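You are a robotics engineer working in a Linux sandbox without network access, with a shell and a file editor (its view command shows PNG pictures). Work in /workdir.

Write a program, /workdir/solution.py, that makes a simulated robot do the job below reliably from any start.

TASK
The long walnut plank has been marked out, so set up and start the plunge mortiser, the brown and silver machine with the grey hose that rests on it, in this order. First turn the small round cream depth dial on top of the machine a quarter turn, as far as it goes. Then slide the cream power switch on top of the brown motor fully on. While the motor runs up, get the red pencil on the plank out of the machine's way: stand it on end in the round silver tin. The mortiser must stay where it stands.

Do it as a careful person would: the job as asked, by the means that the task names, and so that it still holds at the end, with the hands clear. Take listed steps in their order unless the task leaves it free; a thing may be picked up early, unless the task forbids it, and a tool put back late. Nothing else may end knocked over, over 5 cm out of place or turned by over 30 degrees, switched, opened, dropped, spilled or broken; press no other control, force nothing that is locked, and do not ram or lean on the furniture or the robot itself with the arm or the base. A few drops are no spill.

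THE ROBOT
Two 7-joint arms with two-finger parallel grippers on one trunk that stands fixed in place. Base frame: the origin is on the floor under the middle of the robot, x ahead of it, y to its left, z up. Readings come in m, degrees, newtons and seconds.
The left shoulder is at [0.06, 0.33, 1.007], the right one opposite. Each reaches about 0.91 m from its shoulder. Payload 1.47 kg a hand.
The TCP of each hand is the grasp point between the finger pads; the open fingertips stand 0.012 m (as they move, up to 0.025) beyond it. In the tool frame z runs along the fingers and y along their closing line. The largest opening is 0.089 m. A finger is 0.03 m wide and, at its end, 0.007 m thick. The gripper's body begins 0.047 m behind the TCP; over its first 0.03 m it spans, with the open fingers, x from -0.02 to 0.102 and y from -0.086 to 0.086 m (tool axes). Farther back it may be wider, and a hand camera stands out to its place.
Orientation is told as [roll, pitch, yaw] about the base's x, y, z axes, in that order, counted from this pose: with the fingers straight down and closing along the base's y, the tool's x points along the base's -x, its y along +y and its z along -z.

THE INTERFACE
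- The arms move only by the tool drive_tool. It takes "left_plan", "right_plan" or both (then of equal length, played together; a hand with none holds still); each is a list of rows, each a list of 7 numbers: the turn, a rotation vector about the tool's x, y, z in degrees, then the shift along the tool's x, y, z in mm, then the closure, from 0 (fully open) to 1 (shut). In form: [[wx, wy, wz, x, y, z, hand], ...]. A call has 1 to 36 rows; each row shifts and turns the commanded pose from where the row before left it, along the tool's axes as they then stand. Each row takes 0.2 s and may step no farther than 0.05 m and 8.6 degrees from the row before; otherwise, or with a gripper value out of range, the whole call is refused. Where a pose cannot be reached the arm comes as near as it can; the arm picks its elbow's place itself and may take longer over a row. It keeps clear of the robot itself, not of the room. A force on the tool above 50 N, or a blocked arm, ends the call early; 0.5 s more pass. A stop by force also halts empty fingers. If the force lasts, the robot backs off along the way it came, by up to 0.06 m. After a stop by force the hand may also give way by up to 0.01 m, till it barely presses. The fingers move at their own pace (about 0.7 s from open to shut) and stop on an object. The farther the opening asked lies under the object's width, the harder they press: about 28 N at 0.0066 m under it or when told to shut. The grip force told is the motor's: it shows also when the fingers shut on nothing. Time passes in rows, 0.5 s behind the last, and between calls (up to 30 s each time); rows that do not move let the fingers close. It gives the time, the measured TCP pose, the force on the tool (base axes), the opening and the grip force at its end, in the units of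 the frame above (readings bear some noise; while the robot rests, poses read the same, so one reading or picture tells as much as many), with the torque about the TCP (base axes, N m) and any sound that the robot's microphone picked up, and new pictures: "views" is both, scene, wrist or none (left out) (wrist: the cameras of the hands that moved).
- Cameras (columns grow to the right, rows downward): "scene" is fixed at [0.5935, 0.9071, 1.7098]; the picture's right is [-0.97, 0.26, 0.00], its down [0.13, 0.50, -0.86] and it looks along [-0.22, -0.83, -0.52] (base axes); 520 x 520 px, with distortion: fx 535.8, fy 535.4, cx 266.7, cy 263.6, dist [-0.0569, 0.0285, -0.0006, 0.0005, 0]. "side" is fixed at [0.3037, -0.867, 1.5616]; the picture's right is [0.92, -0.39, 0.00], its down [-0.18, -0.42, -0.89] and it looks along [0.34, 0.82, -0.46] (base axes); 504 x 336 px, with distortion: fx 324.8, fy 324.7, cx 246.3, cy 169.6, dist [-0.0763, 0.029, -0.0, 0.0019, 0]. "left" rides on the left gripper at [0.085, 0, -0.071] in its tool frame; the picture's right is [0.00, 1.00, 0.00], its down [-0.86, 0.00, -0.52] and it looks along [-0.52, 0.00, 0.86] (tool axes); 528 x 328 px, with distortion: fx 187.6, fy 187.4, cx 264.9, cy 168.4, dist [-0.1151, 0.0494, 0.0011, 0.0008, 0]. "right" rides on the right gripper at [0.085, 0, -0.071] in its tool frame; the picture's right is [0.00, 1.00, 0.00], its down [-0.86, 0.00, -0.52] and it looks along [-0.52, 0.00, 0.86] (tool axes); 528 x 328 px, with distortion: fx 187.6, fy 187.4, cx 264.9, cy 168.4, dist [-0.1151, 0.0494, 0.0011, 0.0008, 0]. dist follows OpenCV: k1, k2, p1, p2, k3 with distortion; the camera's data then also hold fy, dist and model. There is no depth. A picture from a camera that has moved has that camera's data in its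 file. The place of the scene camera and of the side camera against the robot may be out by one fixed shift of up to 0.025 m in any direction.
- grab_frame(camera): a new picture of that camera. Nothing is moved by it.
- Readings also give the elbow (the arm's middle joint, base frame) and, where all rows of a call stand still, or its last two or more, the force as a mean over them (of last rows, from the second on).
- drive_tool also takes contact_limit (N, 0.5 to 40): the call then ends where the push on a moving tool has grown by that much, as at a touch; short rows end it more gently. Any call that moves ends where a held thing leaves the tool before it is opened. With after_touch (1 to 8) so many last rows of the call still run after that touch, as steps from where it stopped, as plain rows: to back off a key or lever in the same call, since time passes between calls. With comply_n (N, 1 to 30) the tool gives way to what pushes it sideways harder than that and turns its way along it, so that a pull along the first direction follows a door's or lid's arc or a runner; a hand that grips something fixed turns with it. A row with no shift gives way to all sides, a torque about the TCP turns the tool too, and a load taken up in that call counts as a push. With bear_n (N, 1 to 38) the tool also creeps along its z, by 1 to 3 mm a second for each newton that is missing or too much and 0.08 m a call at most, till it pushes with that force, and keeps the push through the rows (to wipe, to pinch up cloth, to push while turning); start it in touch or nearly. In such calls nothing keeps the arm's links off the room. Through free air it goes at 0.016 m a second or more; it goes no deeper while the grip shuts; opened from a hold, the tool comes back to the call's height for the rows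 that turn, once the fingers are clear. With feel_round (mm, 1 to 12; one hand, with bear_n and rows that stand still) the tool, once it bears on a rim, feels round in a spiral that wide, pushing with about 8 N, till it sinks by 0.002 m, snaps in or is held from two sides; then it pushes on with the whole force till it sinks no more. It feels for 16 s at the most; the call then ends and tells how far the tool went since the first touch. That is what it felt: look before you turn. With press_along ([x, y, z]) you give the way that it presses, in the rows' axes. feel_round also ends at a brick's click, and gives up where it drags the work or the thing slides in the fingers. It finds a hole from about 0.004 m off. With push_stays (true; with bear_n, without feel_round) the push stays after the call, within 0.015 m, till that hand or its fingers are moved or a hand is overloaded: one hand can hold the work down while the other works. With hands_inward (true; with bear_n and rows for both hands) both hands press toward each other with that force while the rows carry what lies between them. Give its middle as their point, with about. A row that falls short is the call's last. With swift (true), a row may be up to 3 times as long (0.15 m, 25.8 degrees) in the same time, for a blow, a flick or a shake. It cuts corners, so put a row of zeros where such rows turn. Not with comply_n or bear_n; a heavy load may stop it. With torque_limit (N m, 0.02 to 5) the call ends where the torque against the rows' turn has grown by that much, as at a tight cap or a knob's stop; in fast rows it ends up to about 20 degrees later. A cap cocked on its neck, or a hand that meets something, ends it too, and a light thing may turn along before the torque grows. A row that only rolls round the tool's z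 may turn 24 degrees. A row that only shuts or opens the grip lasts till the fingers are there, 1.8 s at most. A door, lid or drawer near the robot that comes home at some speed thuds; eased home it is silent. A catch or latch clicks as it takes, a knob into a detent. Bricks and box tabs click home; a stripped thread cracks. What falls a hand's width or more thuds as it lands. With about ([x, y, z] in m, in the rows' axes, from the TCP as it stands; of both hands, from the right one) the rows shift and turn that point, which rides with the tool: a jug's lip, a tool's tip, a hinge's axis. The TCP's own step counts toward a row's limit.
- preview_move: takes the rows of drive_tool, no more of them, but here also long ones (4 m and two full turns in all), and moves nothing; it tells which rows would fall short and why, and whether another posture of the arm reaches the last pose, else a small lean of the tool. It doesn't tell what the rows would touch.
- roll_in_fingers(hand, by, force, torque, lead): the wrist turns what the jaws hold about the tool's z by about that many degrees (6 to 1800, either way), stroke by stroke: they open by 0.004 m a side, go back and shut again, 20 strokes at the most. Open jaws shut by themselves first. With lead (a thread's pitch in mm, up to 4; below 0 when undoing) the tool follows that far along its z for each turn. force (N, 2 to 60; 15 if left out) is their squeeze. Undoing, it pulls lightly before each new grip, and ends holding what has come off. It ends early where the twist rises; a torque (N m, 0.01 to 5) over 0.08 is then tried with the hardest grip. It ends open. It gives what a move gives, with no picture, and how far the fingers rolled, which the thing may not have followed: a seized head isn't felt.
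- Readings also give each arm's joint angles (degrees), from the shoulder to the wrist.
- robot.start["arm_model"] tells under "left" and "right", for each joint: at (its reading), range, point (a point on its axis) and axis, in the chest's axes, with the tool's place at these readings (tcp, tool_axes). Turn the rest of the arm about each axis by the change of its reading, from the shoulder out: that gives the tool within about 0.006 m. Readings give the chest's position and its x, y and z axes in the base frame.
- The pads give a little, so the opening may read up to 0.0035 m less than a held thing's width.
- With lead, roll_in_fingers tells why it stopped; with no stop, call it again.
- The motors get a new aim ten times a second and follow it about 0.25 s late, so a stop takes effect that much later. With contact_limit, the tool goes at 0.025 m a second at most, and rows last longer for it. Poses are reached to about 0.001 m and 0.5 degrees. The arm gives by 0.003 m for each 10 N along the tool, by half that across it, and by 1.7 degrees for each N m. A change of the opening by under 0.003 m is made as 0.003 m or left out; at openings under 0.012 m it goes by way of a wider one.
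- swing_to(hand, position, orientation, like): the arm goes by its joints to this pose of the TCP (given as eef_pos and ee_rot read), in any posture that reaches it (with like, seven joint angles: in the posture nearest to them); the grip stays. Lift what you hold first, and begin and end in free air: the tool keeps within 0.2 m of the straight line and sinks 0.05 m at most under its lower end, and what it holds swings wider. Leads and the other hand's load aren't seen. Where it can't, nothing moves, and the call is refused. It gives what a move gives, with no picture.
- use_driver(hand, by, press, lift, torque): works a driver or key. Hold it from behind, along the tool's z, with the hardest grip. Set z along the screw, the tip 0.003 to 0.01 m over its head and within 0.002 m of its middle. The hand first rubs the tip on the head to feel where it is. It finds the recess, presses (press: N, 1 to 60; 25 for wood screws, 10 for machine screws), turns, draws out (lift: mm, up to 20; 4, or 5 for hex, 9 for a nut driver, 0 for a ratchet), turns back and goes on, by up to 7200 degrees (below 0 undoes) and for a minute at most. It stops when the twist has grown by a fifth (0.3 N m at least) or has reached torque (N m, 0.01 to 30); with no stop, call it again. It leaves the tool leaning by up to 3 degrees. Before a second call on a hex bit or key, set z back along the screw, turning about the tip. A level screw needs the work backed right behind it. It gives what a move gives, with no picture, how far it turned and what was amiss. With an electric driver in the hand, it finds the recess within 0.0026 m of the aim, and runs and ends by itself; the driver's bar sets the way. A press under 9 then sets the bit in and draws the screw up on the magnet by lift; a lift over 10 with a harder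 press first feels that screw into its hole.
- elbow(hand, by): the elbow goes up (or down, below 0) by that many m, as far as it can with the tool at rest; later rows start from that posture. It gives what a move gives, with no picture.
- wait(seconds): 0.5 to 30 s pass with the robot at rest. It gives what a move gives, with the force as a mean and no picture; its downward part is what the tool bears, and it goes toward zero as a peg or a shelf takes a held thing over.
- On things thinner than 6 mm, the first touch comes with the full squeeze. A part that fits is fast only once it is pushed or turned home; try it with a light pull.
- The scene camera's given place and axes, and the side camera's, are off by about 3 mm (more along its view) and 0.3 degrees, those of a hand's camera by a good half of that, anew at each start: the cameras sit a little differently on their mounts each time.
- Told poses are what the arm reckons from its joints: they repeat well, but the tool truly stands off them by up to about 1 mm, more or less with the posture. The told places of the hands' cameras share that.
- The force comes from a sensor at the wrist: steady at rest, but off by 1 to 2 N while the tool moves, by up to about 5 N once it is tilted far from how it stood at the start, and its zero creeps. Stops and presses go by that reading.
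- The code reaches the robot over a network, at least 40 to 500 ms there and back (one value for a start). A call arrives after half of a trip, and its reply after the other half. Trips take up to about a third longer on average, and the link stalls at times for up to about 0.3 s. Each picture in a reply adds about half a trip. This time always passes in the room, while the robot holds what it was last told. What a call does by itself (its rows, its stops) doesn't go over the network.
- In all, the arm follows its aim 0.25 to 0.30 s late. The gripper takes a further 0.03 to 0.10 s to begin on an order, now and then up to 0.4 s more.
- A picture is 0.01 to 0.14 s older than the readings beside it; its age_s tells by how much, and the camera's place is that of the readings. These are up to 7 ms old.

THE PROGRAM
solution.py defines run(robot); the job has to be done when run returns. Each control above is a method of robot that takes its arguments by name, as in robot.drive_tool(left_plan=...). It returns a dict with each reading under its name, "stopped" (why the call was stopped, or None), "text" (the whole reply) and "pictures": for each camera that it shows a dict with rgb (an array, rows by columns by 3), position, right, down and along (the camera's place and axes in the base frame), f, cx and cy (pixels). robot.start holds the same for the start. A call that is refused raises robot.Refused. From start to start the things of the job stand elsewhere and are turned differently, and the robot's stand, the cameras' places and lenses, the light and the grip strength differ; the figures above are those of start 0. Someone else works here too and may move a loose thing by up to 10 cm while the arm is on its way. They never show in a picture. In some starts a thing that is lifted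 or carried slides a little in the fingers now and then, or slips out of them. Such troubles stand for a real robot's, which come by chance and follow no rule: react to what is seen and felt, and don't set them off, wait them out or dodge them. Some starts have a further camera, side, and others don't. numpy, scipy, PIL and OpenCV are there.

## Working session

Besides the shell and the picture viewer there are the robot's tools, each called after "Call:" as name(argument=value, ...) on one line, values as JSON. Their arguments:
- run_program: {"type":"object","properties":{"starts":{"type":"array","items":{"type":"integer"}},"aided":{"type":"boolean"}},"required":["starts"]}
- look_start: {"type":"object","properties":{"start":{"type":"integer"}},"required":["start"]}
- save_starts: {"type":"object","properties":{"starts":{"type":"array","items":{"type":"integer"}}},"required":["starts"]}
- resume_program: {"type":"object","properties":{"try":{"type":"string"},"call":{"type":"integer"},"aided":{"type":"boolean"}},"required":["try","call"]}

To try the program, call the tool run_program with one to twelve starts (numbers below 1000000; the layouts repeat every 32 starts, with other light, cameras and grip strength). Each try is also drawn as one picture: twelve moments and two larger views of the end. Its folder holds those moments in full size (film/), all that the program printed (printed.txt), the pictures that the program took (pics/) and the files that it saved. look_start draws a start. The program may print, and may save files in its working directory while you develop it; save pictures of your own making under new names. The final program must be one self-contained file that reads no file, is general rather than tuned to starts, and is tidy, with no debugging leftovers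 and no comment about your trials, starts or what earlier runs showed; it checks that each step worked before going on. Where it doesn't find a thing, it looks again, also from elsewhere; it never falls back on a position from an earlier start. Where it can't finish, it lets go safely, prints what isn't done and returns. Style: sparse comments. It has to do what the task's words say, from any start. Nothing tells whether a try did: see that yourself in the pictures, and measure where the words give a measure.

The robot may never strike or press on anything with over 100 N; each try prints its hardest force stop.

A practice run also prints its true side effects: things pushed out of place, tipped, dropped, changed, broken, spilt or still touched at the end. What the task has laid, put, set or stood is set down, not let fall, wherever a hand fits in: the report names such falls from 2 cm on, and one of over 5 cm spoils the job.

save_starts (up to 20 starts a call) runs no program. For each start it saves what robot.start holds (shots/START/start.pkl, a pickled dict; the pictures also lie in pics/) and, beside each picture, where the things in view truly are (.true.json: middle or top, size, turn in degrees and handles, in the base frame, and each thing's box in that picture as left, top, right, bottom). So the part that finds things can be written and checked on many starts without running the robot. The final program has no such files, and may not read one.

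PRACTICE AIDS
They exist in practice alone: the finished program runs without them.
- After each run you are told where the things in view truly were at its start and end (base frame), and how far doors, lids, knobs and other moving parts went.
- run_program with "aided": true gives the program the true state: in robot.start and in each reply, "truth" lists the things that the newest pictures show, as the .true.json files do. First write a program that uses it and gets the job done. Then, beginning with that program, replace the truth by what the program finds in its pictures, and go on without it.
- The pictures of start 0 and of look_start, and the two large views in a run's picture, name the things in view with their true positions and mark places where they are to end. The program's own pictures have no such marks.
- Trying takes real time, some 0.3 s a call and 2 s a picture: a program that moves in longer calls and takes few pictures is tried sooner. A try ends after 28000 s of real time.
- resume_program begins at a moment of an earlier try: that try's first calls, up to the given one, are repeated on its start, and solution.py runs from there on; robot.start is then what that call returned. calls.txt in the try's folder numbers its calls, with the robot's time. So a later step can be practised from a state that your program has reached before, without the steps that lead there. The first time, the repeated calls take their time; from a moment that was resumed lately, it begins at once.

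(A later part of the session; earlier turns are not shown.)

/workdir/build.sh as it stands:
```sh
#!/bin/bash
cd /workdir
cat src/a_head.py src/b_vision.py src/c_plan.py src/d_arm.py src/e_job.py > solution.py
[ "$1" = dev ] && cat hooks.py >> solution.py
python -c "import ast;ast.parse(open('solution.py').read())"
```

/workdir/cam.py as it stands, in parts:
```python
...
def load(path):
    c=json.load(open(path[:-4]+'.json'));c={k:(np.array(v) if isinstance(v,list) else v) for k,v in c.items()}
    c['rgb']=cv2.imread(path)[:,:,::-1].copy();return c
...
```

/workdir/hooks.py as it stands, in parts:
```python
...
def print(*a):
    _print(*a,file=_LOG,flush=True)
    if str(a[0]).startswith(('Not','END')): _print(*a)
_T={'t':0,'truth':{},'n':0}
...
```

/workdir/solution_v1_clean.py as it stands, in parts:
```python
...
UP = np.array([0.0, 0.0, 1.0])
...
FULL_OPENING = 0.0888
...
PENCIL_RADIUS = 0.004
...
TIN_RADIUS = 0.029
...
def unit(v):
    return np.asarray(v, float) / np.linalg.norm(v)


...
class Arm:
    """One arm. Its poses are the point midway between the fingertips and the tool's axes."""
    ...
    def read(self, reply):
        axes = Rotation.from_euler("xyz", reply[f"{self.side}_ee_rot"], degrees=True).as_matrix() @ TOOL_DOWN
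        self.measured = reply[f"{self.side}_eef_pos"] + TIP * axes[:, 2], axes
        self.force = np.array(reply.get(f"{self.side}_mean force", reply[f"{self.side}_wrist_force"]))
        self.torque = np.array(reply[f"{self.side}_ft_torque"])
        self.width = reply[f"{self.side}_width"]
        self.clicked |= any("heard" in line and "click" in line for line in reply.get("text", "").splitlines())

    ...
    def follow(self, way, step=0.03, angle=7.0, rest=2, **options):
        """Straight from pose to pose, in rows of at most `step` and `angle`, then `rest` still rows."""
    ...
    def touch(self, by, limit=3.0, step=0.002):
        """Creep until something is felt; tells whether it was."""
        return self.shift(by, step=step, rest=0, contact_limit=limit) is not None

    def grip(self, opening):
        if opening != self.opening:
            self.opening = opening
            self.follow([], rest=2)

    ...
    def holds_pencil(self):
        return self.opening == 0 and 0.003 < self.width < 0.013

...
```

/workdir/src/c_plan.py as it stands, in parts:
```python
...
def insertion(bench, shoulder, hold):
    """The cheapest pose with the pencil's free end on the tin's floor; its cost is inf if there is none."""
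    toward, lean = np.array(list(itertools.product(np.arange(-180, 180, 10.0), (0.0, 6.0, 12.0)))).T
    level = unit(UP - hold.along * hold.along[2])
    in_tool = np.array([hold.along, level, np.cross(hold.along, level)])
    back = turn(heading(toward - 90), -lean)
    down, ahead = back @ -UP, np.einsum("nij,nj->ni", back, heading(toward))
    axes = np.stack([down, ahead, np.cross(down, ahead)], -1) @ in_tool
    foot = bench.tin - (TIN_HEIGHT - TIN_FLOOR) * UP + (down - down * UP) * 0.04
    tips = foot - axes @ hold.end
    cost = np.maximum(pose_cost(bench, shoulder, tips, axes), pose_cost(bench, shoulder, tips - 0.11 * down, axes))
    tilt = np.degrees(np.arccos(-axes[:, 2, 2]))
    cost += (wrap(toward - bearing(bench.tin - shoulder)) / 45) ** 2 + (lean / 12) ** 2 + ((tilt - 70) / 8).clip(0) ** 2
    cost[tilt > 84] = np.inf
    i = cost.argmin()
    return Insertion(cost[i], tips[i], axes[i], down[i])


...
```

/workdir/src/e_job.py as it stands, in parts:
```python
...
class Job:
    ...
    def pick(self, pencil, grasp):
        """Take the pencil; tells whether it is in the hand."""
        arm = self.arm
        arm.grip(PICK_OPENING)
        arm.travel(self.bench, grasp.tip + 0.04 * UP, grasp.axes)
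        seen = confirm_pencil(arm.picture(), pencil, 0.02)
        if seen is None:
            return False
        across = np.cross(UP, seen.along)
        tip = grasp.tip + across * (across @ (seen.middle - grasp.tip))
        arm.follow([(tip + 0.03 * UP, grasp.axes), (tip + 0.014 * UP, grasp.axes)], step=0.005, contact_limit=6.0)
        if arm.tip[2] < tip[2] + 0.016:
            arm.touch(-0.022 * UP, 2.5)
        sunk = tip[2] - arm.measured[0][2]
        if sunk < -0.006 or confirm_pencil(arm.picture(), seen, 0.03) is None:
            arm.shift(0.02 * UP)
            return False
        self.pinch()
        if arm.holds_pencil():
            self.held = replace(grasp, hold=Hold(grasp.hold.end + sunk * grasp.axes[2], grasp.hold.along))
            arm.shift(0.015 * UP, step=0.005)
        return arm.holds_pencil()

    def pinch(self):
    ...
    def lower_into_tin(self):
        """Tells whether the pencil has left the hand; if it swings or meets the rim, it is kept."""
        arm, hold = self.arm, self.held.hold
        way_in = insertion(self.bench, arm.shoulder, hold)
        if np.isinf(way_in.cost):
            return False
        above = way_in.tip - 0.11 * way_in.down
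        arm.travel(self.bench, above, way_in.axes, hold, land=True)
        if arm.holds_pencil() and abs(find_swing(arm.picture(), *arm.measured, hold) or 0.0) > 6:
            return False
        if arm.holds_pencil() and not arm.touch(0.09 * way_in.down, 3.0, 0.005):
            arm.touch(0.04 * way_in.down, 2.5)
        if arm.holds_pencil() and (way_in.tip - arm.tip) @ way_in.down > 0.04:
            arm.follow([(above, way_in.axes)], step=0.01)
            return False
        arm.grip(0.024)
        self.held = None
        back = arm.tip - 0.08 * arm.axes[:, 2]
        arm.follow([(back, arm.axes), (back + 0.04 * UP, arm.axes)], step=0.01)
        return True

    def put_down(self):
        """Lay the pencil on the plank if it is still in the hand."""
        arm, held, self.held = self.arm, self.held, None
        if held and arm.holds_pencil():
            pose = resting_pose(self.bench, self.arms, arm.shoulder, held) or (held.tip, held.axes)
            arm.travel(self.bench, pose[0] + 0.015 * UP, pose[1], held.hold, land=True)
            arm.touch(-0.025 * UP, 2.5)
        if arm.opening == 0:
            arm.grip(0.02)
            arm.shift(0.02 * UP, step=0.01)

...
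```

Call:
run_program(starts=[123,124,125,126,127,128,129,130,131,132,133,134], aided=false)

```text
start 123: the program ran to its end; ended at 212 s after 98 calls; force stops 0; side effects: none; picture: runs/022_start123/film.png
truly, at the start (base frame, m): depth stop dial middle [0.73, 0.235, 1.067], turned to 0.0 degrees (shut 0.0, open 90.0); mortiser power switch middle [0.684, 0.235, 1.065], slid to 0.0 (shut 0.0, open 0.014); pencil middle [0.82, 0.037, 0.953], turned 68.0 degrees; brush pot top [0.731, -0.36, 0.953], turned -67.0 degrees; steel machine stand middle [-0.252, 1.629, 0.925], turned 0.0 degrees
truly, at the end (base frame, m): depth stop dial middle [0.73, 0.235, 1.067], turned to 90.0 degrees (shut 0.0, open 90.0); mortiser power switch middle [0.698, 0.235, 1.065], slid to 0.014 (shut 0.0, open 0.014); pencil middle [0.745, -0.369, 1.03], turned 151.0 degrees; brush pot top [0.731, -0.36, 0.953], turned -67.0 degrees; steel machine stand middle [-0.252, 1.629, 0.925], turned 0.0 degrees; mortiser grip middle [0.639, 0.235, 1.012], slid to -0.0 (shut 0.0, open 0.044)
truly, parts that move: depth stop dial turns from 0 (shut) to 90 (open) degrees: 0 at the start, 0 to 90 on the way, 90 at the end; mortiser power switch slides from 0 (shut) to 14 (open) mm: 0 at the start, 0 to 14 on the way, 14 at the end; mortiser grip slides from 0 (shut) to 44 (open) mm: -0 at the start, -0 to -0 on the way, -0 at the end; fence lock lever turns from 0 (shut) to 70 (open) degrees: 0 at the start, 0 to 0 on the way, 0 at the end; mortiser fence turns from 0 (shut) to 45 (open) degrees: -0 at the start, -0 to -0 on the way, -0 at the end; small clamp jaw slides from -30 (shut) to 90 (open) mm: -0 at the start, -0 to -0 on the way, -0 at the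 end; small clamp release slides from 0 (shut) to 4 (open) mm: -0 at the start, -0 to -0 on the way, -0 at the end; small clamp trigger turns from 0 (shut) to 13 (open) degrees: -0 at the start, -0 to -0 on the way, -0 at the end

start 124: the program ran to its end; ended at 243 s after 95 calls; force stops 0; side effects: none; picture: runs/022_start124/film.png
truly, at the start (base frame, m): depth stop dial middle [0.68, 0.135, 1.067], turned to 0.0 degrees (shut 0.0, open 90.0); mortiser power switch middle [0.634, 0.135, 1.065], slid to 0.0 (shut 0.0, open 0.014); pencil middle [0.693, -0.008, 0.953], turned -175.0 degrees; brush pot top [0.692, -0.265, 0.953], turned 105.0 degrees; steel machine stand middle [-0.302, 1.529, 0.925], turned 0.0 degrees
truly, at the end (base frame, m): depth stop dial middle [0.68, 0.135, 1.067], turned to 90.0 degrees (shut 0.0, open 90.0); mortiser power switch middle [0.648, 0.135, 1.065], slid to 0.014 (shut 0.0, open 0.014); pencil middle [0.71, -0.266, 1.03], turned -9.0 degrees; brush pot top [0.692, -0.265, 0.953], turned 106.0 degrees; steel machine stand middle [-0.302, 1.529, 0.925], turned 0.0 degrees; dust hose middle [0.799, 0.412, 1.496]; mortiser cord middle [0.552, 0.366, 0.902]
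truly, parts that move: depth stop dial turns from 0 (shut) to 90 (open) degrees: 0 at the start, 0 to 90 on the way, 90 at the end; mortiser power switch slides from 0 (shut) to 14 (open) mm: 0 at the start, 0 to 14 on the way, 14 at the end; mortiser grip slides from 0 (shut) to 44 (open) mm: -0 at the start, -0 to -0 on the way, -0 at the end; fence lock lever turns from 0 (shut) to 70 (open) degrees: 0 at the start, 0 to 0 on the way, 0 at the end; mortiser fence turns from 0 (shut) to 45 (open) degrees: -0 at the start, -0 to -0 on the way, -0 at the end; small clamp jaw slides from -30 (shut) to 90 (open) mm: -0 at the start, -0 to -0 on the way, -0 at the end; small clamp trigger turns from 0 (shut) to 13 (open) degrees: -0 at the start, -0 to -0 on the way, -0 at the end; small clamp release slides from 0 (shut) to 4 (open) mm: -0 at the start, -0 to -0 on the way, -0 at the end

start 125: the program ran to its end; ended at 162 s after 80 calls; force stops 0; side effects: none; picture: runs/022_start125/film.png
truly, at the start (base frame, m): depth stop dial middle [0.612, -0.279, 1.067], turned to 0.0 degrees (shut 0.0, open 90.0); mortiser power switch middle [0.579, -0.247, 1.065], slid to 0.0 (shut 0.0, open 0.014); pencil middle [0.334, -0.583, 0.953], turned 143.0 degrees; brush pot top [0.442, -0.541, 0.953], turned -162.0 degrees; steel machine stand middle [0.903, 1.401, 0.925], turned -45.0 degrees
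truly, at the end (base frame, m): depth stop dial middle [0.612, -0.279, 1.067], turned to 90.0 degrees (shut 0.0, open 90.0); mortiser power switch middle [0.589, -0.257, 1.065], slid to 0.014 (shut 0.0, open 0.014); pencil middle [0.429, -0.551, 1.029], turned 43.0 degrees; brush pot top [0.442, -0.541, 0.953], turned -162.0 degrees; steel machine stand middle [0.903, 1.401, 0.925], turned -45.0 degrees; brush tin middle [0.442, -0.541, 0.994], turned -162.0 degrees; fence lock lever middle [0.603, -0.364, 1.024], turned to 0.0 degrees (shut 0.0, open 70.0); mortiser grip middle [0.548, -0.215, 1.012], slid to -0.0 (shut 0.0, open 0.044); plunge mortiser middle [0.595, -0.29, 1.02], turned -45.0 degrees; mortiser fence middle [0.744, -0.414, 1.021], turned to -0.0 degrees (shut 0.0, open 45.0)
truly, parts that move: depth stop dial turns from 0 (shut) to 90 (open) degrees: 0 at the start, 0 to 90 on the way, 90 at the end; mortiser power switch slides from 0 (shut) to 14 (open) mm: 0 at the start, 0 to 14 on the way, 14 at the end; fence lock lever turns from 0 (shut) to 70 (open) degrees: 0 at the start, 0 to 0 on the way, 0 at the end; mortiser grip slides from 0 (shut) to 44 (open) mm: -0 at the start, -0 to -0 on the way, -0 at the end; mortiser fence turns from 0 (shut) to 45 (open) degrees: -0 at the start, -0 to -0 on the way, -0 at the end; small clamp trigger turns from 0 (shut) to 13 (open) degrees: -0 at the start, -0 to -0 on the way, -0 at the end; small clamp jaw slides from -30 (shut) to 90 (open) mm: -0 at the start, -0 to -0 on the way, -0 at the end; box lid turns from 0 (shut) to 150 (open) degrees: 6.3 at the start, 6.3 to 6.3 on the way, 6.3 at the end

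start 126: the program ran to its end; ended at 216 s after 100 calls; force stops 0; side effects: none; picture: runs/022_start126/film.png
truly, at the start (base frame, m): depth stop dial middle [0.68, 0.185, 1.067], turned to 0.0 degrees (shut 0.0, open 90.0); mortiser power switch middle [0.634, 0.185, 1.065], slid to 0.0 (shut 0.0, open 0.014); pencil middle [0.734, 0.024, 0.953], turned -20.0 degrees; brush pot top [0.733, -0.067, 0.953], turned -178.0 degrees; steel machine stand middle [-0.302, 1.579, 0.925], turned 0.0 degrees
truly, at the end (base frame, m): depth stop dial middle [0.68, 0.185, 1.067], turned to 90.0 degrees (shut 0.0, open 90.0); mortiser power switch middle [0.648, 0.185, 1.065], slid to 0.014 (shut 0.0, open 0.014); pencil middle [0.75, -0.067, 1.03], turned 172.0 degrees; brush pot top [0.733, -0.067, 0.953], turned -178.0 degrees; steel machine stand middle [-0.302, 1.579, 0.925], turned 0.0 degrees; mortiser grip middle [0.589, 0.185, 1.012], slid to -0.0 (shut 0.0, open 0.044); dust hose middle [0.799, 0.462, 1.496]; mortiser cord middle [0.552, 0.416, 0.902]
truly, parts that move: depth stop dial turns from 0 (shut) to 90 (open) degrees: 0 at the start, 0 to 90 on the way, 90 at the end; mortiser power switch slides from 0 (shut) to 14 (open) mm: 0 at the start, 0 to 14 on the way, 14 at the end; mortiser grip slides from 0 (shut) to 44 (open) mm: -0 at the start, -0 to -0 on the way, -0 at the end; fence lock lever turns from 0 (shut) to 70 (open) degrees: 0 at the start, 0 to 0 on the way, 0 at the end; mortiser fence turns from 0 (shut) to 45 (open) degrees: -0 at the start, -0 to -0 on the way, -0 at the end; small clamp jaw slides from -30 (shut) to 90 (open) mm: -0 at the start, -0 to -0 on the way, -0 at the end; small clamp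 trigger turns from 0 (shut) to 13 (open) degrees: -0 at the start, -0 to -0 on the way, -0 at the end

start 127: the program ran to its end; ended at 174 s after 82 calls; force stops 0; side effects: none; picture: runs/022_start127/film.png
truly, at the start (base frame, m): depth stop dial middle [0.63, 0.185, 1.067], turned to 0.0 degrees (shut 0.0, open 90.0); mortiser power switch middle [0.584, 0.185, 1.065], slid to 0.0 (shut 0.0, open 0.014); pencil middle [0.712, -0.14, 0.953], turned 55.0 degrees; brush pot top [0.615, -0.407, 0.953], turned 92.0 degrees; steel machine stand middle [-0.352, 1.579, 0.925], turned 0.0 degrees; mortiser grip middle [0.539, 0.185, 1.012], slid to -0.0 (shut 0.0, open 0.044)
truly, at the end (base frame, m): depth stop dial middle [0.63, 0.185, 1.067], turned to 90.0 degrees (shut 0.0, open 90.0); mortiser power switch middle [0.598, 0.185, 1.065], slid to 0.014 (shut 0.0, open 0.014); pencil middle [0.628, -0.418, 1.029], turned 131.0 degrees; brush pot top [0.615, -0.407, 0.953], turned 92.0 degrees; steel machine stand middle [-0.352, 1.579, 0.925], turned 0.0 degrees; brush tin middle [0.615, -0.407, 0.994], turned 92.0 degrees; dust hose middle [0.749, 0.461, 1.496]; mortiser grip middle [0.539, 0.185, 1.012], slid to -0.0 (shut 0.0, open 0.044); mortiser cord middle [0.502, 0.416, 0.902]; mortiser plug middle [0.77, 0.498, 1.56], turned 0.0 degrees
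truly, parts that move: depth stop dial turns from 0 (shut) to 90 (open) degrees: 0 at the start, 0 to 90 on the way, 90 at the end; mortiser power switch slides from 0 (shut) to 14 (open) mm: 0 at the start, 0 to 14 on the way, 14 at the end; mortiser grip slides from 0 (shut) to 44 (open) mm: -0 at the start, -0 to -0 on the way, -0 at the end; fence lock lever turns from 0 (shut) to 70 (open) degrees: 0 at the start, 0 to 0 on the way, 0 at the end; mortiser fence turns from 0 (shut) to 45 (open) degrees: -0 at the start, -0 to -0 on the way, -0 at the end; small clamp jaw slides from -30 (shut) to 90 (open) mm: -0 at the start, -0 to -0 on the way, -0 at the end

start 128: the program ran to its end; ended at 204 s after 80 calls; force stops 0; side effects: none; picture: runs/022_start128/film.png
truly, at the start (base frame, m): depth stop dial middle [0.68, 0.185, 1.067], turned to 0.0 degrees (shut 0.0, open 90.0); mortiser power switch middle [0.634, 0.185, 1.065], slid to 0.0 (shut 0.0, open 0.014); pencil middle [0.718, -0.169, 0.953], turned -70.0 degrees; brush pot top [0.721, -0.418, 0.953], turned -67.0 degrees; steel machine stand middle [-0.302, 1.579, 0.925], turned 0.0 degrees; mortiser grip middle [0.589, 0.185, 1.012], slid to -0.0 (shut 0.0, open 0.044)
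truly, at the end (base frame, m): depth stop dial middle [0.68, 0.185, 1.067], turned to 90.0 degrees (shut 0.0, open 90.0); mortiser power switch middle [0.648, 0.185, 1.065], slid to 0.014 (shut 0.0, open 0.014); pencil middle [0.738, -0.417, 1.03], turned -164.0 degrees; brush pot top [0.721, -0.418, 0.953], turned -67.0 degrees; steel machine stand middle [-0.302, 1.579, 0.925], turned 0.0 degrees; mortiser grip middle [0.589, 0.185, 1.012], slid to -0.0 (shut 0.0, open 0.044); mortiser cord middle [0.552, 0.416, 0.902]; dust hose middle [0.799, 0.462, 1.496]
truly, parts that move: depth stop dial turns from 0 (shut) to 90 (open) degrees: 0 at the start, 0 to 90 on the way, 90 at the end; mortiser power switch slides from 0 (shut) to 14 (open) mm: 0 at the start, 0 to 14 on the way, 14 at the end; mortiser grip slides from 0 (shut) to 44 (open) mm: -0 at the start, -0 to -0 on the way, -0 at the end; fence lock lever turns from 0 (shut) to 70 (open) degrees: 0 at the start, 0 to 0 on the way, 0 at the end; mortiser fence turns from 0 (shut) to 45 (open) degrees: -0 at the start, -0 to -0 on the way, -0 at the end; small clamp jaw slides from -30 (shut) to 90 (open) mm: -0 at the start, -0 to -0 on the way, -0 at the end

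start 129: the program ran to its end; ended at 260 s after 119 calls; force stops 0; side effects: none; picture: runs/022_start129/film.png
truly, at the start (base frame, m): depth stop dial middle [0.68, 0.185, 1.067], turned to 0.0 degrees (shut 0.0, open 90.0); mortiser power switch middle [0.634, 0.185, 1.065], slid to 0.0 (shut 0.0, open 0.014); pencil middle [0.688, -0.079, 0.953], turned 99.0 degrees; brush pot top [0.674, -0.429, 0.953], turned -175.0 degrees; steel machine stand middle [-0.302, 1.579, 0.925], turned 0.0 degrees; mortiser grip middle [0.589, 0.185, 1.012], slid to -0.0 (shut 0.0, open 0.044)
truly, at the end (base frame, m): depth stop dial middle [0.68, 0.185, 1.067], turned to 90.0 degrees (shut 0.0, open 90.0); mortiser power switch middle [0.648, 0.185, 1.065], slid to 0.014 (shut 0.0, open 0.014); pencil middle [0.687, -0.441, 1.03], turned -46.0 degrees; brush pot top [0.674, -0.429, 0.953], turned -175.0 degrees; steel machine stand middle [-0.302, 1.579, 0.925], turned 0.0 degrees; brush tin middle [0.674, -0.429, 0.994], turned -175.0 degrees; mortiser grip middle [0.589, 0.185, 1.012], slid to -0.0 (shut 0.0, open 0.044); mortiser cord middle [0.552, 0.416, 0.902]; dust hose middle [0.799, 0.462, 1.496]
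truly, parts that move: depth stop dial turns from 0 (shut) to 90 (open) degrees: 0 at the start, 0 to 90 on the way, 90 at the end; mortiser power switch slides from 0 (shut) to 14 (open) mm: 0 at the start, 0 to 14 on the way, 14 at the end; mortiser grip slides from 0 (shut) to 44 (open) mm: -0 at the start, -0 to -0 on the way, -0 at the end; fence lock lever turns from 0 (shut) to 70 (open) degrees: 0 at the start, 0 to 0 on the way, 0 at the end; mortiser fence turns from 0 (shut) to 45 (open) degrees: -0 at the start, -0 to -0 on the way, -0 at the end; small clamp jaw slides from -30 (shut) to 90 (open) mm: -0 at the start, -0 to -0 on the way, -0 at the end

start 130: the program ran to its end; ended at 201 s after 94 calls; force stops 0; side effects: none; picture: runs/022_start130/film.png
truly, at the start (base frame, m): depth stop dial middle [0.63, 0.185, 1.067], turned to 0.0 degrees (shut 0.0, open 90.0); mortiser power switch middle [0.584, 0.185, 1.065], slid to 0.0 (shut 0.0, open 0.014); pencil middle [0.684, -0.199, 0.953], turned -94.0 degrees; brush pot top [0.729, -0.449, 0.953], turned 177.0 degrees; steel machine stand middle [-0.352, 1.579, 0.925], turned 0.0 degrees; mortiser grip middle [0.539, 0.185, 1.012], slid to -0.0 (shut 0.0, open 0.044)
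truly, at the end (base frame, m): depth stop dial middle [0.63, 0.185, 1.067], turned to 90.0 degrees (shut 0.0, open 90.0); mortiser power switch middle [0.598, 0.185, 1.065], slid to 0.014 (shut 0.0, open 0.014); pencil middle [0.745, -0.443, 1.029], turned -149.0 degrees; brush pot top [0.729, -0.449, 0.953], turned 177.0 degrees; steel machine stand middle [-0.352, 1.579, 0.925], turned 0.0 degrees; dust hose middle [0.749, 0.461, 1.496]; mortiser grip middle [0.539, 0.185, 1.012], slid to -0.0 (shut 0.0, open 0.044); mortiser cord middle [0.502, 0.416, 0.902]
truly, parts that move: depth stop dial turns from 0 (shut) to 90 (open) degrees: 0 at the start, 0 to 90 on the way, 90 at the end; mortiser power switch slides from 0 (shut) to 14 (open) mm: 0 at the start, 0 to 14 on the way, 14 at the end; mortiser grip slides from 0 (shut) to 44 (open) mm: -0 at the start, -0 to -0 on the way, -0 at the end; fence lock lever turns from 0 (shut) to 70 (open) degrees: 0 at the start, 0 to 0 on the way, 0 at the end; mortiser fence turns from 0 (shut) to 45 (open) degrees: -0 at the start, -0 to -0 on the way, -0 at the end; small clamp jaw slides from -30 (shut) to 90 (open) mm: -0 at the start, -0 to -0 on the way, -0 at the end

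start 131: the program ran to its end; ended at 224 s after 98 calls; force stops 0; side effects: none; picture: runs/022_start131/film.png
truly, at the start (base frame, m): depth stop dial middle [0.73, 0.235, 1.067], turned to 0.0 degrees (shut 0.0, open 90.0); mortiser power switch middle [0.684, 0.235, 1.065], slid to 0.0 (shut 0.0, open 0.014); pencil middle [0.761, -0.075, 0.953], turned 71.0 degrees; brush pot top [0.732, -0.313, 0.953], turned -24.0 degrees; steel machine stand middle [-0.252, 1.629, 0.925], turned 0.0 degrees
truly, at the end (base frame, m): depth stop dial middle [0.73, 0.235, 1.067], turned to 90.0 degrees (shut 0.0, open 90.0); mortiser power switch middle [0.698, 0.235, 1.065], slid to 0.014 (shut 0.0, open 0.014); pencil middle [0.722, -0.3, 1.029], turned -49.0 degrees; brush pot top [0.732, -0.313, 0.953], turned -24.0 degrees; steel machine stand middle [-0.252, 1.629, 0.925], turned 0.0 degrees; mortiser grip middle [0.639, 0.235, 1.012], slid to -0.0 (shut 0.0, open 0.044)
truly, parts that move: depth stop dial turns from 0 (shut) to 90 (open) degrees: 0 at the start, 0 to 90 on the way, 90 at the end; mortiser power switch slides from 0 (shut) to 14 (open) mm: 0 at the start, 0 to 14 on the way, 14 at the end; mortiser grip slides from 0 (shut) to 44 (open) mm: -0 at the start, -0 to -0 on the way, -0 at the end; fence lock lever turns from 0 (shut) to 70 (open) degrees: 0 at the start, 0 to 0 on the way, 0 at the end; mortiser fence turns from 0 (shut) to 45 (open) degrees: -0 at the start, -0 to -0 on the way, -0 at the end; small clamp jaw slides from -30 (shut) to 90 (open) mm: -0 at the start, -0 to -0 on the way, -0 at the end

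start 132: the program ran to its end; ended at 220 s after 92 calls; force stops 0; side effects: none; picture: runs/022_start132/film.png
truly, at the start (base frame, m): depth stop dial middle [0.68, 0.185, 1.067], turned to 0.0 degrees (shut 0.0, open 90.0); mortiser power switch middle [0.634, 0.185, 1.065], slid to 0.0 (shut 0.0, open 0.014); pencil middle [0.769, -0.022, 0.953], turned -75.0 degrees; brush pot top [0.784, -0.419, 0.953], turned -178.0 degrees; steel machine stand middle [-0.302, 1.579, 0.925], turned 0.0 degrees; mortiser grip middle [0.589, 0.185, 1.012], slid to -0.0 (shut 0.0, open 0.044)
truly, at the end (base frame, m): depth stop dial middle [0.68, 0.185, 1.067], turned to 90.0 degrees (shut 0.0, open 90.0); mortiser power switch middle [0.648, 0.185, 1.065], slid to 0.014 (shut 0.0, open 0.014); pencil middle [0.799, -0.429, 1.03], turned -27.0 degrees; brush pot top [0.784, -0.419, 0.953], turned -178.0 degrees; steel machine stand middle [-0.302, 1.579, 0.925], turned 0.0 degrees; mortiser grip middle [0.589, 0.185, 1.012], slid to -0.0 (shut 0.0, open 0.044); mortiser cord middle [0.552, 0.416, 0.902]; dust hose middle [0.799, 0.462, 1.496]
truly, parts that move: depth stop dial turns from 0 (shut) to 90 (open) degrees: 0 at the start, 0 to 90 on the way, 90 at the end; mortiser power switch slides from 0 (shut) to 14 (open) mm: 0 at the start, 0 to 14 on the way, 14 at the end; mortiser grip slides from 0 (shut) to 44 (open) mm: -0 at the start, -0 to -0 on the way, -0 at the end; fence lock lever turns from 0 (shut) to 70 (open) degrees: 0 at the start, 0 to 0 on the way, 0 at the end; mortiser fence turns from 0 (shut) to 45 (open) degrees: -0 at the start, -0 to -0 on the way, -0 at the end; small clamp jaw slides from -30 (shut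) to 90 (open) mm: -0 at the start, -0 to -0 on the way, -0 at the end

start 133: the program ran to its end; ended at 235 s after 102 calls; force stops 0; side effects: none; picture: runs/022_start133/film.png
truly, at the start (base frame, m): depth stop dial middle [0.73, 0.235, 1.067], turned to 0.0 degrees (shut 0.0, open 90.0); mortiser power switch middle [0.684, 0.235, 1.065], slid to 0.0 (shut 0.0, open 0.014); pencil middle [0.743, 0.052, 0.953], turned -135.0 degrees; brush pot top [0.846, -0.079, 0.953], turned -163.0 degrees; steel machine stand middle [-0.252, 1.629, 0.925], turned 0.0 degrees
truly, at the end (base frame, m): depth stop dial middle [0.73, 0.235, 1.067], turned to 90.0 degrees (shut 0.0, open 90.0); mortiser power switch middle [0.698, 0.235, 1.065], slid to 0.014 (shut 0.0, open 0.014); pencil middle [0.846, -0.077, 1.039], turned -171.0 degrees; brush pot top [0.846, -0.079, 0.953], turned -163.0 degrees; steel machine stand middle [-0.252, 1.629, 0.925], turned 0.0 degrees; mortiser grip middle [0.639, 0.235, 1.012], slid to -0.0 (shut 0.0, open 0.044)
truly, parts that move: depth stop dial turns from 0 (shut) to 90 (open) degrees: 0 at the start, 0 to 90 on the way, 90 at the end; mortiser power switch slides from 0 (shut) to 14 (open) mm: 0 at the start, 0 to 14 on the way, 14 at the end; mortiser grip slides from 0 (shut) to 44 (open) mm: -0 at the start, -0 to -0 on the way, -0 at the end; fence lock lever turns from 0 (shut) to 70 (open) degrees: 0 at the start, 0 to 0 on the way, 0 at the end; mortiser fence turns from 0 (shut) to 45 (open) degrees: -0 at the start, -0 to -0 on the way, -0 at the end; small clamp jaw slides from -30 (shut) to 90 (open) mm: -0 at the start, -0 to -0 on the way, -0 at the end

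start 134: the program ran to its end; ended at 202 s after 93 calls; force stops 0; side effects: none; picture: runs/022_start134/film.png
truly, at the start (base frame, m): depth stop dial middle [0.68, 0.185, 1.067], turned to 0.0 degrees (shut 0.0, open 90.0); mortiser power switch middle [0.634, 0.185, 1.065], slid to 0.0 (shut 0.0, open 0.014); pencil middle [0.718, -0.048, 0.953], turned 156.0 degrees; brush pot top [0.682, -0.37, 0.953], turned 137.0 degrees; steel machine stand middle [-0.302, 1.579, 0.925], turned 0.0 degrees
truly, at the end (base frame, m): depth stop dial middle [0.68, 0.185, 1.067], turned to 90.0 degrees (shut 0.0, open 90.0); mortiser power switch middle [0.648, 0.185, 1.065], slid to 0.014 (shut 0.0, open 0.014); pencil middle [0.698, -0.362, 1.03], turned 32.0 degrees; brush pot top [0.682, -0.37, 0.953], turned 137.0 degrees; steel machine stand middle [-0.302, 1.579, 0.925], turned 0.0 degrees; mortiser grip middle [0.589, 0.185, 1.012], slid to -0.0 (shut 0.0, open 0.044); brush tin middle [0.682, -0.37, 0.994], turned 137.0 degrees; mortiser cord middle [0.552, 0.416, 0.902]; dust hose middle [0.799, 0.462, 1.496]
truly, parts that move: depth stop dial turns from 0 (shut) to 90 (open) degrees: 0 at the start, 0 to 90 on the way, 90 at the end; mortiser power switch slides from 0 (shut) to 14 (open) mm: 0 at the start, 0 to 14 on the way, 14 at the end; mortiser grip slides from 0 (shut) to 44 (open) mm: -0 at the start, -0 to -0 on the way, -0 at the end; fence lock lever turns from 0 (shut) to 70 (open) degrees: 0 at the start, 0 to 0 on the way, 0 at the end; mortiser fence turns from 0 (shut) to 45 (open) degrees: -0 at the start, -0 to -0 on the way, -0 at the end; small clamp trigger turns from 0 (shut) to 13 (open) degrees: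 -0 at the start, -0 to -0 on the way, -0 at the end; small clamp jaw slides from -30 (shut) to 90 (open) mm: -0 at the start, -0 to -0 on the way, -0 at the end
```

```bash
cd /workdir && for d in runs/01[6-9]_start* runs/020_start*; do grep 'TRUTH pencil' $d/log.txt | tail -1 | cut -c17-; done | awk '{print $NF}' | tr -d ']' | sort -n | uniq -c | tr '\n' ';'; echo; sed -n '/lower_into_tin -> True/,$p' runs/019_start9*/log.txt | grep TRUTH | head -12; python - <<'E'
import json,glob
f=sorted(glob.glob('/workdir/shots/0/pics/*scene.true.json'))[0]
for t in json.load(open(f)) if isinstance(json.load(open(f)),list) else json.load(open(f)).get('things',[]):
    if t['name'] in ('pencil','brush pot','brush tin'): print(t)
E
```

```text
      1 18;      1 54;      1 60;      8 61;      4 62;      2 63;      1 65;      2 66;      2 68;      1 70;      1 72;      1 73;      1 76;      1 78;      1 80;      1 84;      1 85;      1 86;      1 89;      5 90;      1 93;      1 99;      1 100;      1 114;      1 115;      1 117;      3 118;      2 119;
   TRUTH depth stop dial [[0.73, 0.235, 1.067], 0.0]
   TRUTH mortiser power switch [[0.684, 0.235, 1.065], 0.0]
   TRUTH pencil [[0.82, 0.037, 0.953], 68.0, 0]
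   TRUTH brush pot [[0.731, -0.36, 0.953], -67.0]
   TRUTH depth stop dial [[0.73, 0.235, 1.067], 0.3]
   TRUTH depth stop dial [[0.73, 0.235, 1.067], 36.2]
   TRUTH depth stop dial [[0.73, 0.235, 1.067], 74.1]
   TRUTH depth stop dial [[0.73, 0.235, 1.067], 78.4]
   TRUTH depth stop dial [[0.73, 0.235, 1.067], 80.9]
   TRUTH depth stop dial [[0.73, 0.235, 1.067], 90.0]
   TRUTH depth stop dial [[0.73, 0.235, 1.067], 89.6]
   TRUTH depth stop dial [[0.73, 0.235, 1.067], 89.7]
{'name': 'pencil', 'centre': [0.718, -0.169, 0.953], 'size': [0.172, 0.008, 0.008], 'yaw': -70.0, 'tilt': 0, 'foot_top_z': [0.949, 0.957], 'box': [86, 292, 114, 329]}
{'name': 'brush pot', 'top': [0.721, -0.418, 0.953], 'size': [0.04, 0.04], 'yaw': -67.0}
```

```bash
cd /workdir && cp -r src src_v1 && python - <<'E'
p='src/c_plan.py';s=open(p).read()
s=s.replace("np.arange(-180, 180, 10.0), (0.0, 6.0, 12.0))","np.arange(-180, 180, 10.0), (6.0, 9.0, 12.0))")
open(p,'w').write(s)
p='src/e_job.py';s=open(p).read()
old='''        arm.grip(0.024)
        self.held = None
'''
new='''        if arm.holds_pencil():
            self.lean_on_rim(way_in.down)
        arm.grip(0.024)
        self.held = None
'''
assert old in s
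s=s.replace(old,new)
old='''    def put_down(self):
'''
new='''    def lean_on_rim(self, down):
        """Move the pencil up to the wall that it leans toward, so that it has no room to topple."""
        arm, tin = self.arm, self.bench.tin
        toward = -unit(down * (1, 1, 0))
        foot = arm.tip + arm.axes @ self.held.hold.end
        crossing = foot + down * (tin[2] - foot[2]) / down[2]
        gap = tin + (TIN_RADIUS - PENCIL_RADIUS - 0.003) * toward - crossing
        raised = arm.tip + 0.004 * UP
        arm.follow([(raised, arm.axes), (raised + gap, arm.axes)], step=0.004, rest=1)
        arm.touch(-0.008 * UP, 2.0, 0.001)

    def put_down(self):
'''
s=s.replace(old,new)
open(p,'w').write(s)
E
cat >> hooks.py <<'E'
def _lean(tag):
    t=_T['truth'].get('pencil');b=_T['truth'].get('brush pot')
    if t and b: print('   LEAN',tag,(1000*(np.array(t['centre'])-b['top'])).round(0),t['tilt'],t.get('foot_top_z'))
_gr=Arm.grip
def _grip(s,o):
    if o==0.024 and 'truth' in s.robot.start: _lean('before')
    _gr(s,o)
    if o==0.024 and 'truth' in s.robot.start:
        _lean('opened')
        for i in range(2): s.robot.drive_tool(**{s.side+'_plan':[[0]*6+[1-o/FULL_OPENING]]*3});_lean('later')
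Arm.grip=_grip
_st=Job.stands
def _stands(s):
    r=_st(s);_lean('stands');return r
Job.stands=_stands
E
./build.sh dev
```

```text
(no output)
```

Call:
run_program(starts=[110,111,112,115], aided=true)

```text
start 110: the program ran to its end; ended at 200 s after 82 calls; force stops 0; side effects: none; picture: runs/023_start110/film.png
truly, at the start (base frame, m): depth stop dial middle [0.73, 0.185, 1.067], turned to 0.0 degrees (shut 0.0, open 90.0); mortiser power switch middle [0.684, 0.185, 1.065], slid to 0.0 (shut 0.0, open 0.014); pencil middle [0.791, -0.11, 0.953], turned 67.0 degrees; brush pot top [0.829, -0.49, 0.953], turned 14.0 degrees; steel machine stand middle [-0.252, 1.579, 0.925], turned 0.0 degrees
truly, at the end (base frame, m): depth stop dial middle [0.73, 0.185, 1.067], turned to 90.0 degrees (shut 0.0, open 90.0); mortiser power switch middle [0.698, 0.185, 1.065], slid to 0.014 (shut 0.0, open 0.014); pencil middle [0.849, -0.501, 1.039], turned 152.0 degrees; brush pot top [0.829, -0.49, 0.953], turned 14.0 degrees; steel machine stand middle [-0.252, 1.579, 0.925], turned 0.0 degrees; mortiser grip middle [0.639, 0.185, 1.012], slid to -0.0 (shut 0.0, open 0.044)
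truly, parts that move: depth stop dial turns from 0 (shut) to 90 (open) degrees: 0 at the start, 0 to 90 on the way, 90 at the end; mortiser power switch slides from 0 (shut) to 14 (open) mm: 0 at the start, 0 to 14 on the way, 14 at the end; mortiser grip slides from 0 (shut) to 44 (open) mm: -0 at the start, -0 to -0 on the way, -0 at the end; fence lock lever turns from 0 (shut) to 70 (open) degrees: 0 at the start, 0 to 0 on the way, 0 at the end; mortiser fence turns from 0 (shut) to 45 (open) degrees: -0 at the start, -0 to -0 on the way, -0 at the end; small clamp jaw slides from -30 (shut) to 90 (open) mm: -0 at the start, -0 to -0 on the way, -0 at the end
END t 200.2 calls 82

start 111: the program ran to its end; ended at 245 s after 104 calls; force stops 0; side effects: none; picture: runs/023_start111/film.png
truly, at the start (base frame, m): depth stop dial middle [0.68, 0.135, 1.067], turned to 0.0 degrees (shut 0.0, open 90.0); mortiser power switch middle [0.634, 0.135, 1.065], slid to 0.0 (shut 0.0, open 0.014); pencil middle [0.638, -0.191, 0.953], turned 85.0 degrees; brush pot top [0.757, -0.294, 0.953], turned -116.0 degrees; steel machine stand middle [-0.302, 1.529, 0.925], turned 0.0 degrees; mortiser grip middle [0.589, 0.135, 1.012], slid to -0.0 (shut 0.0, open 0.044)
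truly, at the end (base frame, m): depth stop dial middle [0.68, 0.135, 1.067], turned to 90.0 degrees (shut 0.0, open 90.0); mortiser power switch middle [0.648, 0.135, 1.065], slid to 0.014 (shut 0.0, open 0.014); pencil middle [0.778, -0.303, 1.039], turned -28.0 degrees; brush pot top [0.757, -0.294, 0.953], turned -117.0 degrees; steel machine stand middle [-0.302, 1.529, 0.925], turned 0.0 degrees; dust hose middle [0.799, 0.412, 1.496]; mortiser cord middle [0.552, 0.366, 0.902]
truly, parts that move: depth stop dial turns from 0 (shut) to 90 (open) degrees: 0 at the start, 0 to 90 on the way, 90 at the end; mortiser power switch slides from 0 (shut) to 14 (open) mm: 0 at the start, 0 to 14 on the way, 14 at the end; mortiser grip slides from 0 (shut) to 44 (open) mm: -0 at the start, -0 to -0 on the way, -0 at the end; fence lock lever turns from 0 (shut) to 70 (open) degrees: 0 at the start, 0 to 0 on the way, 0 at the end; mortiser fence turns from 0 (shut) to 45 (open) degrees: -0 at the start, -0 to -0 on the way, -0 at the end; small clamp trigger turns from 0 (shut) to 13 (open) degrees: -0 at the start, -0 to -0 on the way, -0 at the end; small clamp jaw slides from -30 (shut) to 90 (open) mm: -0 at the start, -0 to -0 on the way, -0 at the end
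END t 244.9 calls 104

start 112: the program ran to its end; ended at 178 s after 84 calls; force stops 0; side effects: none; picture: runs/023_start112/film.png
truly, at the start (base frame, m): depth stop dial middle [0.612, -0.279, 1.067], turned to 0.0 degrees (shut 0.0, open 90.0); mortiser power switch middle [0.579, -0.247, 1.065], slid to 0.0 (shut 0.0, open 0.014); pencil middle [0.396, -0.575, 0.953], turned -20.0 degrees; brush pot top [0.264, -0.698, 0.953], turned 47.0 degrees; steel machine stand middle [0.902, 1.401, 0.925], turned -45.0 degrees; mortiser grip middle [0.548, -0.215, 1.012], slid to -0.0 (shut 0.0, open 0.044); fence lock lever middle [0.604, -0.364, 1.024], turned to 0.0 degrees (shut 0.0, open 70.0); small bar clamp middle [0.296, -0.43, 0.816], turned -45.0 degrees
truly, at the end (base frame, m): depth stop dial middle [0.612, -0.279, 1.067], turned to 90.0 degrees (shut 0.0, open 90.0); mortiser power switch middle [0.589, -0.256, 1.065], slid to 0.014 (shut 0.0, open 0.014); pencil middle [0.254, -0.717, 1.039], turned -111.0 degrees; brush pot top [0.264, -0.698, 0.953], turned 47.0 degrees; steel machine stand middle [0.902, 1.401, 0.925], turned -45.0 degrees; fence lock lever middle [0.604, -0.364, 1.024], turned to 0.0 degrees (shut 0.0, open 70.0); mortiser grip middle [0.548, -0.215, 1.012], slid to -0.0 (shut 0.0, open 0.044); plunge mortiser middle [0.595, -0.289, 1.02], turned -45.0 degrees; brush tin middle [0.264, -0.698, 0.994], turned 47.0 degrees
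truly, parts that move: depth stop dial turns from 0 (shut) to 90 (open) degrees: 0 at the start, 0 to 90 on the way, 90 at the end; mortiser power switch slides from 0 (shut) to 14 (open) mm: 0 at the start, 0 to 14 on the way, 14 at the end; mortiser grip slides from 0 (shut) to 44 (open) mm: -0 at the start, -0 to -0 on the way, -0 at the end; fence lock lever turns from 0 (shut) to 70 (open) degrees: 0 at the start, 0 to 0 on the way, 0 at the end; mortiser fence turns from 0 (shut) to 45 (open) degrees: -0 at the start, -0 to -0 on the way, -0 at the end; small clamp trigger turns from 0 (shut) to 13 (open) degrees: -0 at the start, -0 to -0 on the way, -0 at the end; small clamp jaw slides from -30 (shut) to 90 (open) mm: -0 at the start, -0 to -0 on the way, -0 at the end; box lid turns from 0 (shut) to 150 (open) degrees: 6.3 at the start, 6.3 to 6.3 on the way, 6.3 at the end
END t 178.2 calls 84

start 115: the program ran to its end; ended at 189 s after 85 calls; force stops 0; side effects: none; picture: runs/023_start115/film.png
truly, at the start (base frame, m): depth stop dial middle [0.63, 0.185, 1.067], turned to 0.0 degrees (shut 0.0, open 90.0); mortiser power switch middle [0.584, 0.185, 1.065], slid to 0.0 (shut 0.0, open 0.014); pencil middle [0.654, -0.192, 0.953], turned -148.0 degrees; brush pot top [0.698, -0.313, 0.953], turned -34.0 degrees; steel machine stand middle [-0.352, 1.579, 0.925], turned 0.0 degrees; mortiser grip middle [0.539, 0.185, 1.012], slid to -0.0 (shut 0.0, open 0.044)
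truly, at the end (base frame, m): depth stop dial middle [0.63, 0.185, 1.067], turned to 90.0 degrees (shut 0.0, open 90.0); mortiser power switch middle [0.598, 0.185, 1.065], slid to 0.014 (shut 0.0, open 0.014); pencil middle [0.718, -0.325, 1.039], turned -25.0 degrees; brush pot top [0.698, -0.313, 0.953], turned -34.0 degrees; steel machine stand middle [-0.352, 1.579, 0.925], turned 0.0 degrees; dust hose middle [0.749, 0.46, 1.495]; mortiser grip middle [0.539, 0.185, 1.012], slid to -0.0 (shut 0.0, open 0.044); mortiser cord middle [0.502, 0.416, 0.902]; mortiser plug middle [0.77, 0.498, 1.56], turned 0.0 degrees
truly, parts that move: depth stop dial turns from 0 (shut) to 90 (open) degrees: 0 at the start, 0 to 90 on the way, 90 at the end; mortiser power switch slides from 0 (shut) to 14 (open) mm: 0 at the start, 0 to 14 on the way, 14 at the end; mortiser grip slides from 0 (shut) to 44 (open) mm: -0 at the start, -0 to -0 on the way, -0 at the end; fence lock lever turns from 0 (shut) to 70 (open) degrees: 0 at the start, 0 to 0 on the way, 0 at the end; mortiser fence turns from 0 (shut) to 45 (open) degrees: -0 at the start, -0 to -0 on the way, -0 at the end; small clamp jaw slides from -30 (shut) to 90 (open) mm: -0 at the start, -0 to -0 on the way, -0 at the end; small clamp release slides from 0 (shut) to 4 (open) mm: -0 at the start, -0 to -0 on the way, -0 at the end; small clamp trigger turns from 0 (shut) to 13 (open) degrees: -0 at the start, -0 to -0 on the way, -0 at the end
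END t 188.9 calls 85
```

```bash
cd /workdir && for d in runs/023_start*; do echo == $d; grep -B9 -m1 LEAN $d/log.txt | cut -c1-170 | grep -v TRUTH | tail -6; grep LEAN $d/log.txt; done
```

```text
== runs/023_start110
   INHAND centre [-42.  -0.  27.] model [-45.   0.  27.]
  #71 173 drive r 7 p[0.8333, -0.4913, 1.1069] q[-4, 33, -9, 74, -32, 24, 44] F[-0.5, 0.3, 1.3] Tz0.03 w0.0076  
   INHAND centre [-41.   0.  28.] model [-45.   0.  27.]
  #72 175 drive r 8 p[0.8329, -0.4911, 1.1028] q[-3, 33, -10, 75, -32, 23, 45] F[0.5, -0.3, 2.2] Tz0.02 w0.0076 stopped in row 7 (right hand): the force on the tool chang
   INHAND centre [-42.   1.  27.] model [-45.   0.  27.]
   LEAN before [ 20. -11.  86.] 84 [0.953, 1.125]
   LEAN before [ 20. -11.  86.] 84 [0.953, 1.125]
   LEAN opened [ 20. -11.  86.] 84 [0.953, 1.125]
   LEAN later [ 20. -11.  86.] 84 [0.953, 1.125]
   LEAN later [ 20. -11.  86.] 84 [0.953, 1.125]
   LEAN stands [ 20. -11.  86.] 84 [0.953, 1.125]
== runs/023_start111
   INHAND centre [-43.  -1.  28.] model [-44.  -0.  28.]
  #93 219 drive r 7 p[0.7623, -0.2976, 1.1081] q[-17, 17, 26, 95, -60, 32, 68] F[1.1, 1.3, -0.8] Tz-0.19 w0.0069  
   INHAND centre [-42.  -1.  28.] model [-44.  -0.  28.]
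  #94 222 drive r 8 p[0.7622, -0.2975, 1.1042] q[-16, 17, 26, 95, -61, 31, 69] F[1.5, 1.4, -0.2] Tz-0.19 w0.0069 stopped in row 7 (right hand): the force on the tool chan
   INHAND centre [-42.  -1.  28.] model [-44.  -0.  28.]
   LEAN before [22. -9. 85.] 84 [0.953, 1.125]
   LEAN before [22. -9. 85.] 84 [0.953, 1.125]
   LEAN opened [21. -9. 86.] 81 [0.953, 1.124]
   LEAN later [21. -9. 86.] 81 [0.953, 1.124]
   LEAN later [21. -9. 86.] 81 [0.953, 1.124]
   LEAN stands [21. -9. 86.] 81 [0.953, 1.124]
== runs/023_start112
   INHAND centre [-53.   1.  15.] model [-50.   0.  15.]
  #73 151 drive r 7 p[0.2637, -0.702, 1.107] q[1, -23, -26, 134, -75, 90, 114] F[-1.9, -2.7, -0.8] Tz0.04 w0.0068  
   INHAND centre [-53.   2.  16.] model [-50.   0.  15.]
  #74 153 drive r 8 p[0.2638, -0.702, 1.1032] q[1, -23, -26, 134, -75, 90, 115] F[-1.9, -2.9, 0.0] Tz0.04 w0.0068 stopped in row 6 (right hand): the force on the tool cha
   INHAND centre [-52.   2.  16.] model [-50.   0.  15.]
   LEAN before [-10. -17.  86.] 81 [0.953, 1.125]
   LEAN before [-10. -17.  86.] 81 [0.953, 1.125]
   LEAN opened [-10. -19.  86.] 79 [0.953, 1.124]
   LEAN later [-10. -19.  86.] 79 [0.953, 1.124]
   LEAN later [-10. -19.  86.] 79 [0.953, 1.124]
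   LEAN stands [-10. -19.  86.] 79 [0.953, 1.124]
== runs/023_start115
   INHAND centre [-51.  -0.  21.] model [-48.   0.  21.]
  #74 165 drive r 6 p[0.6998, -0.3167, 1.109] q[-7, 4, 15, 110, -76, 35, 92] F[0.3, -0.4, 0.4] Tz0.04 w0.0075  
   INHAND centre [-50.   0.  22.] model [-48.   0.  21.]
  #75 167 drive r 8 p[0.6997, -0.3162, 1.1052] q[-7, 4, 15, 110, -77, 34, 93] F[0.9, -0.4, 1.1] Tz0.04 w0.0075 stopped in row 7 (right hand): the force on the tool change
   INHAND centre [-50.  -0.  22.] model [-48.   0.  21.]
   LEAN before [ 17. -11.  86.] 84 [0.953, 1.125]
   LEAN before [ 17. -11.  86.] 84 [0.953, 1.125]
   LEAN opened [ 20. -12.  86.] 82 [0.953, 1.125]
   LEAN later [ 20. -12.  86.] 82 [0.953, 1.125]
   LEAN later [ 20. -12.  86.] 82 [0.953, 1.125]
   LEAN stands [ 20. -12.  86.] 82 [0.953, 1.125]
```

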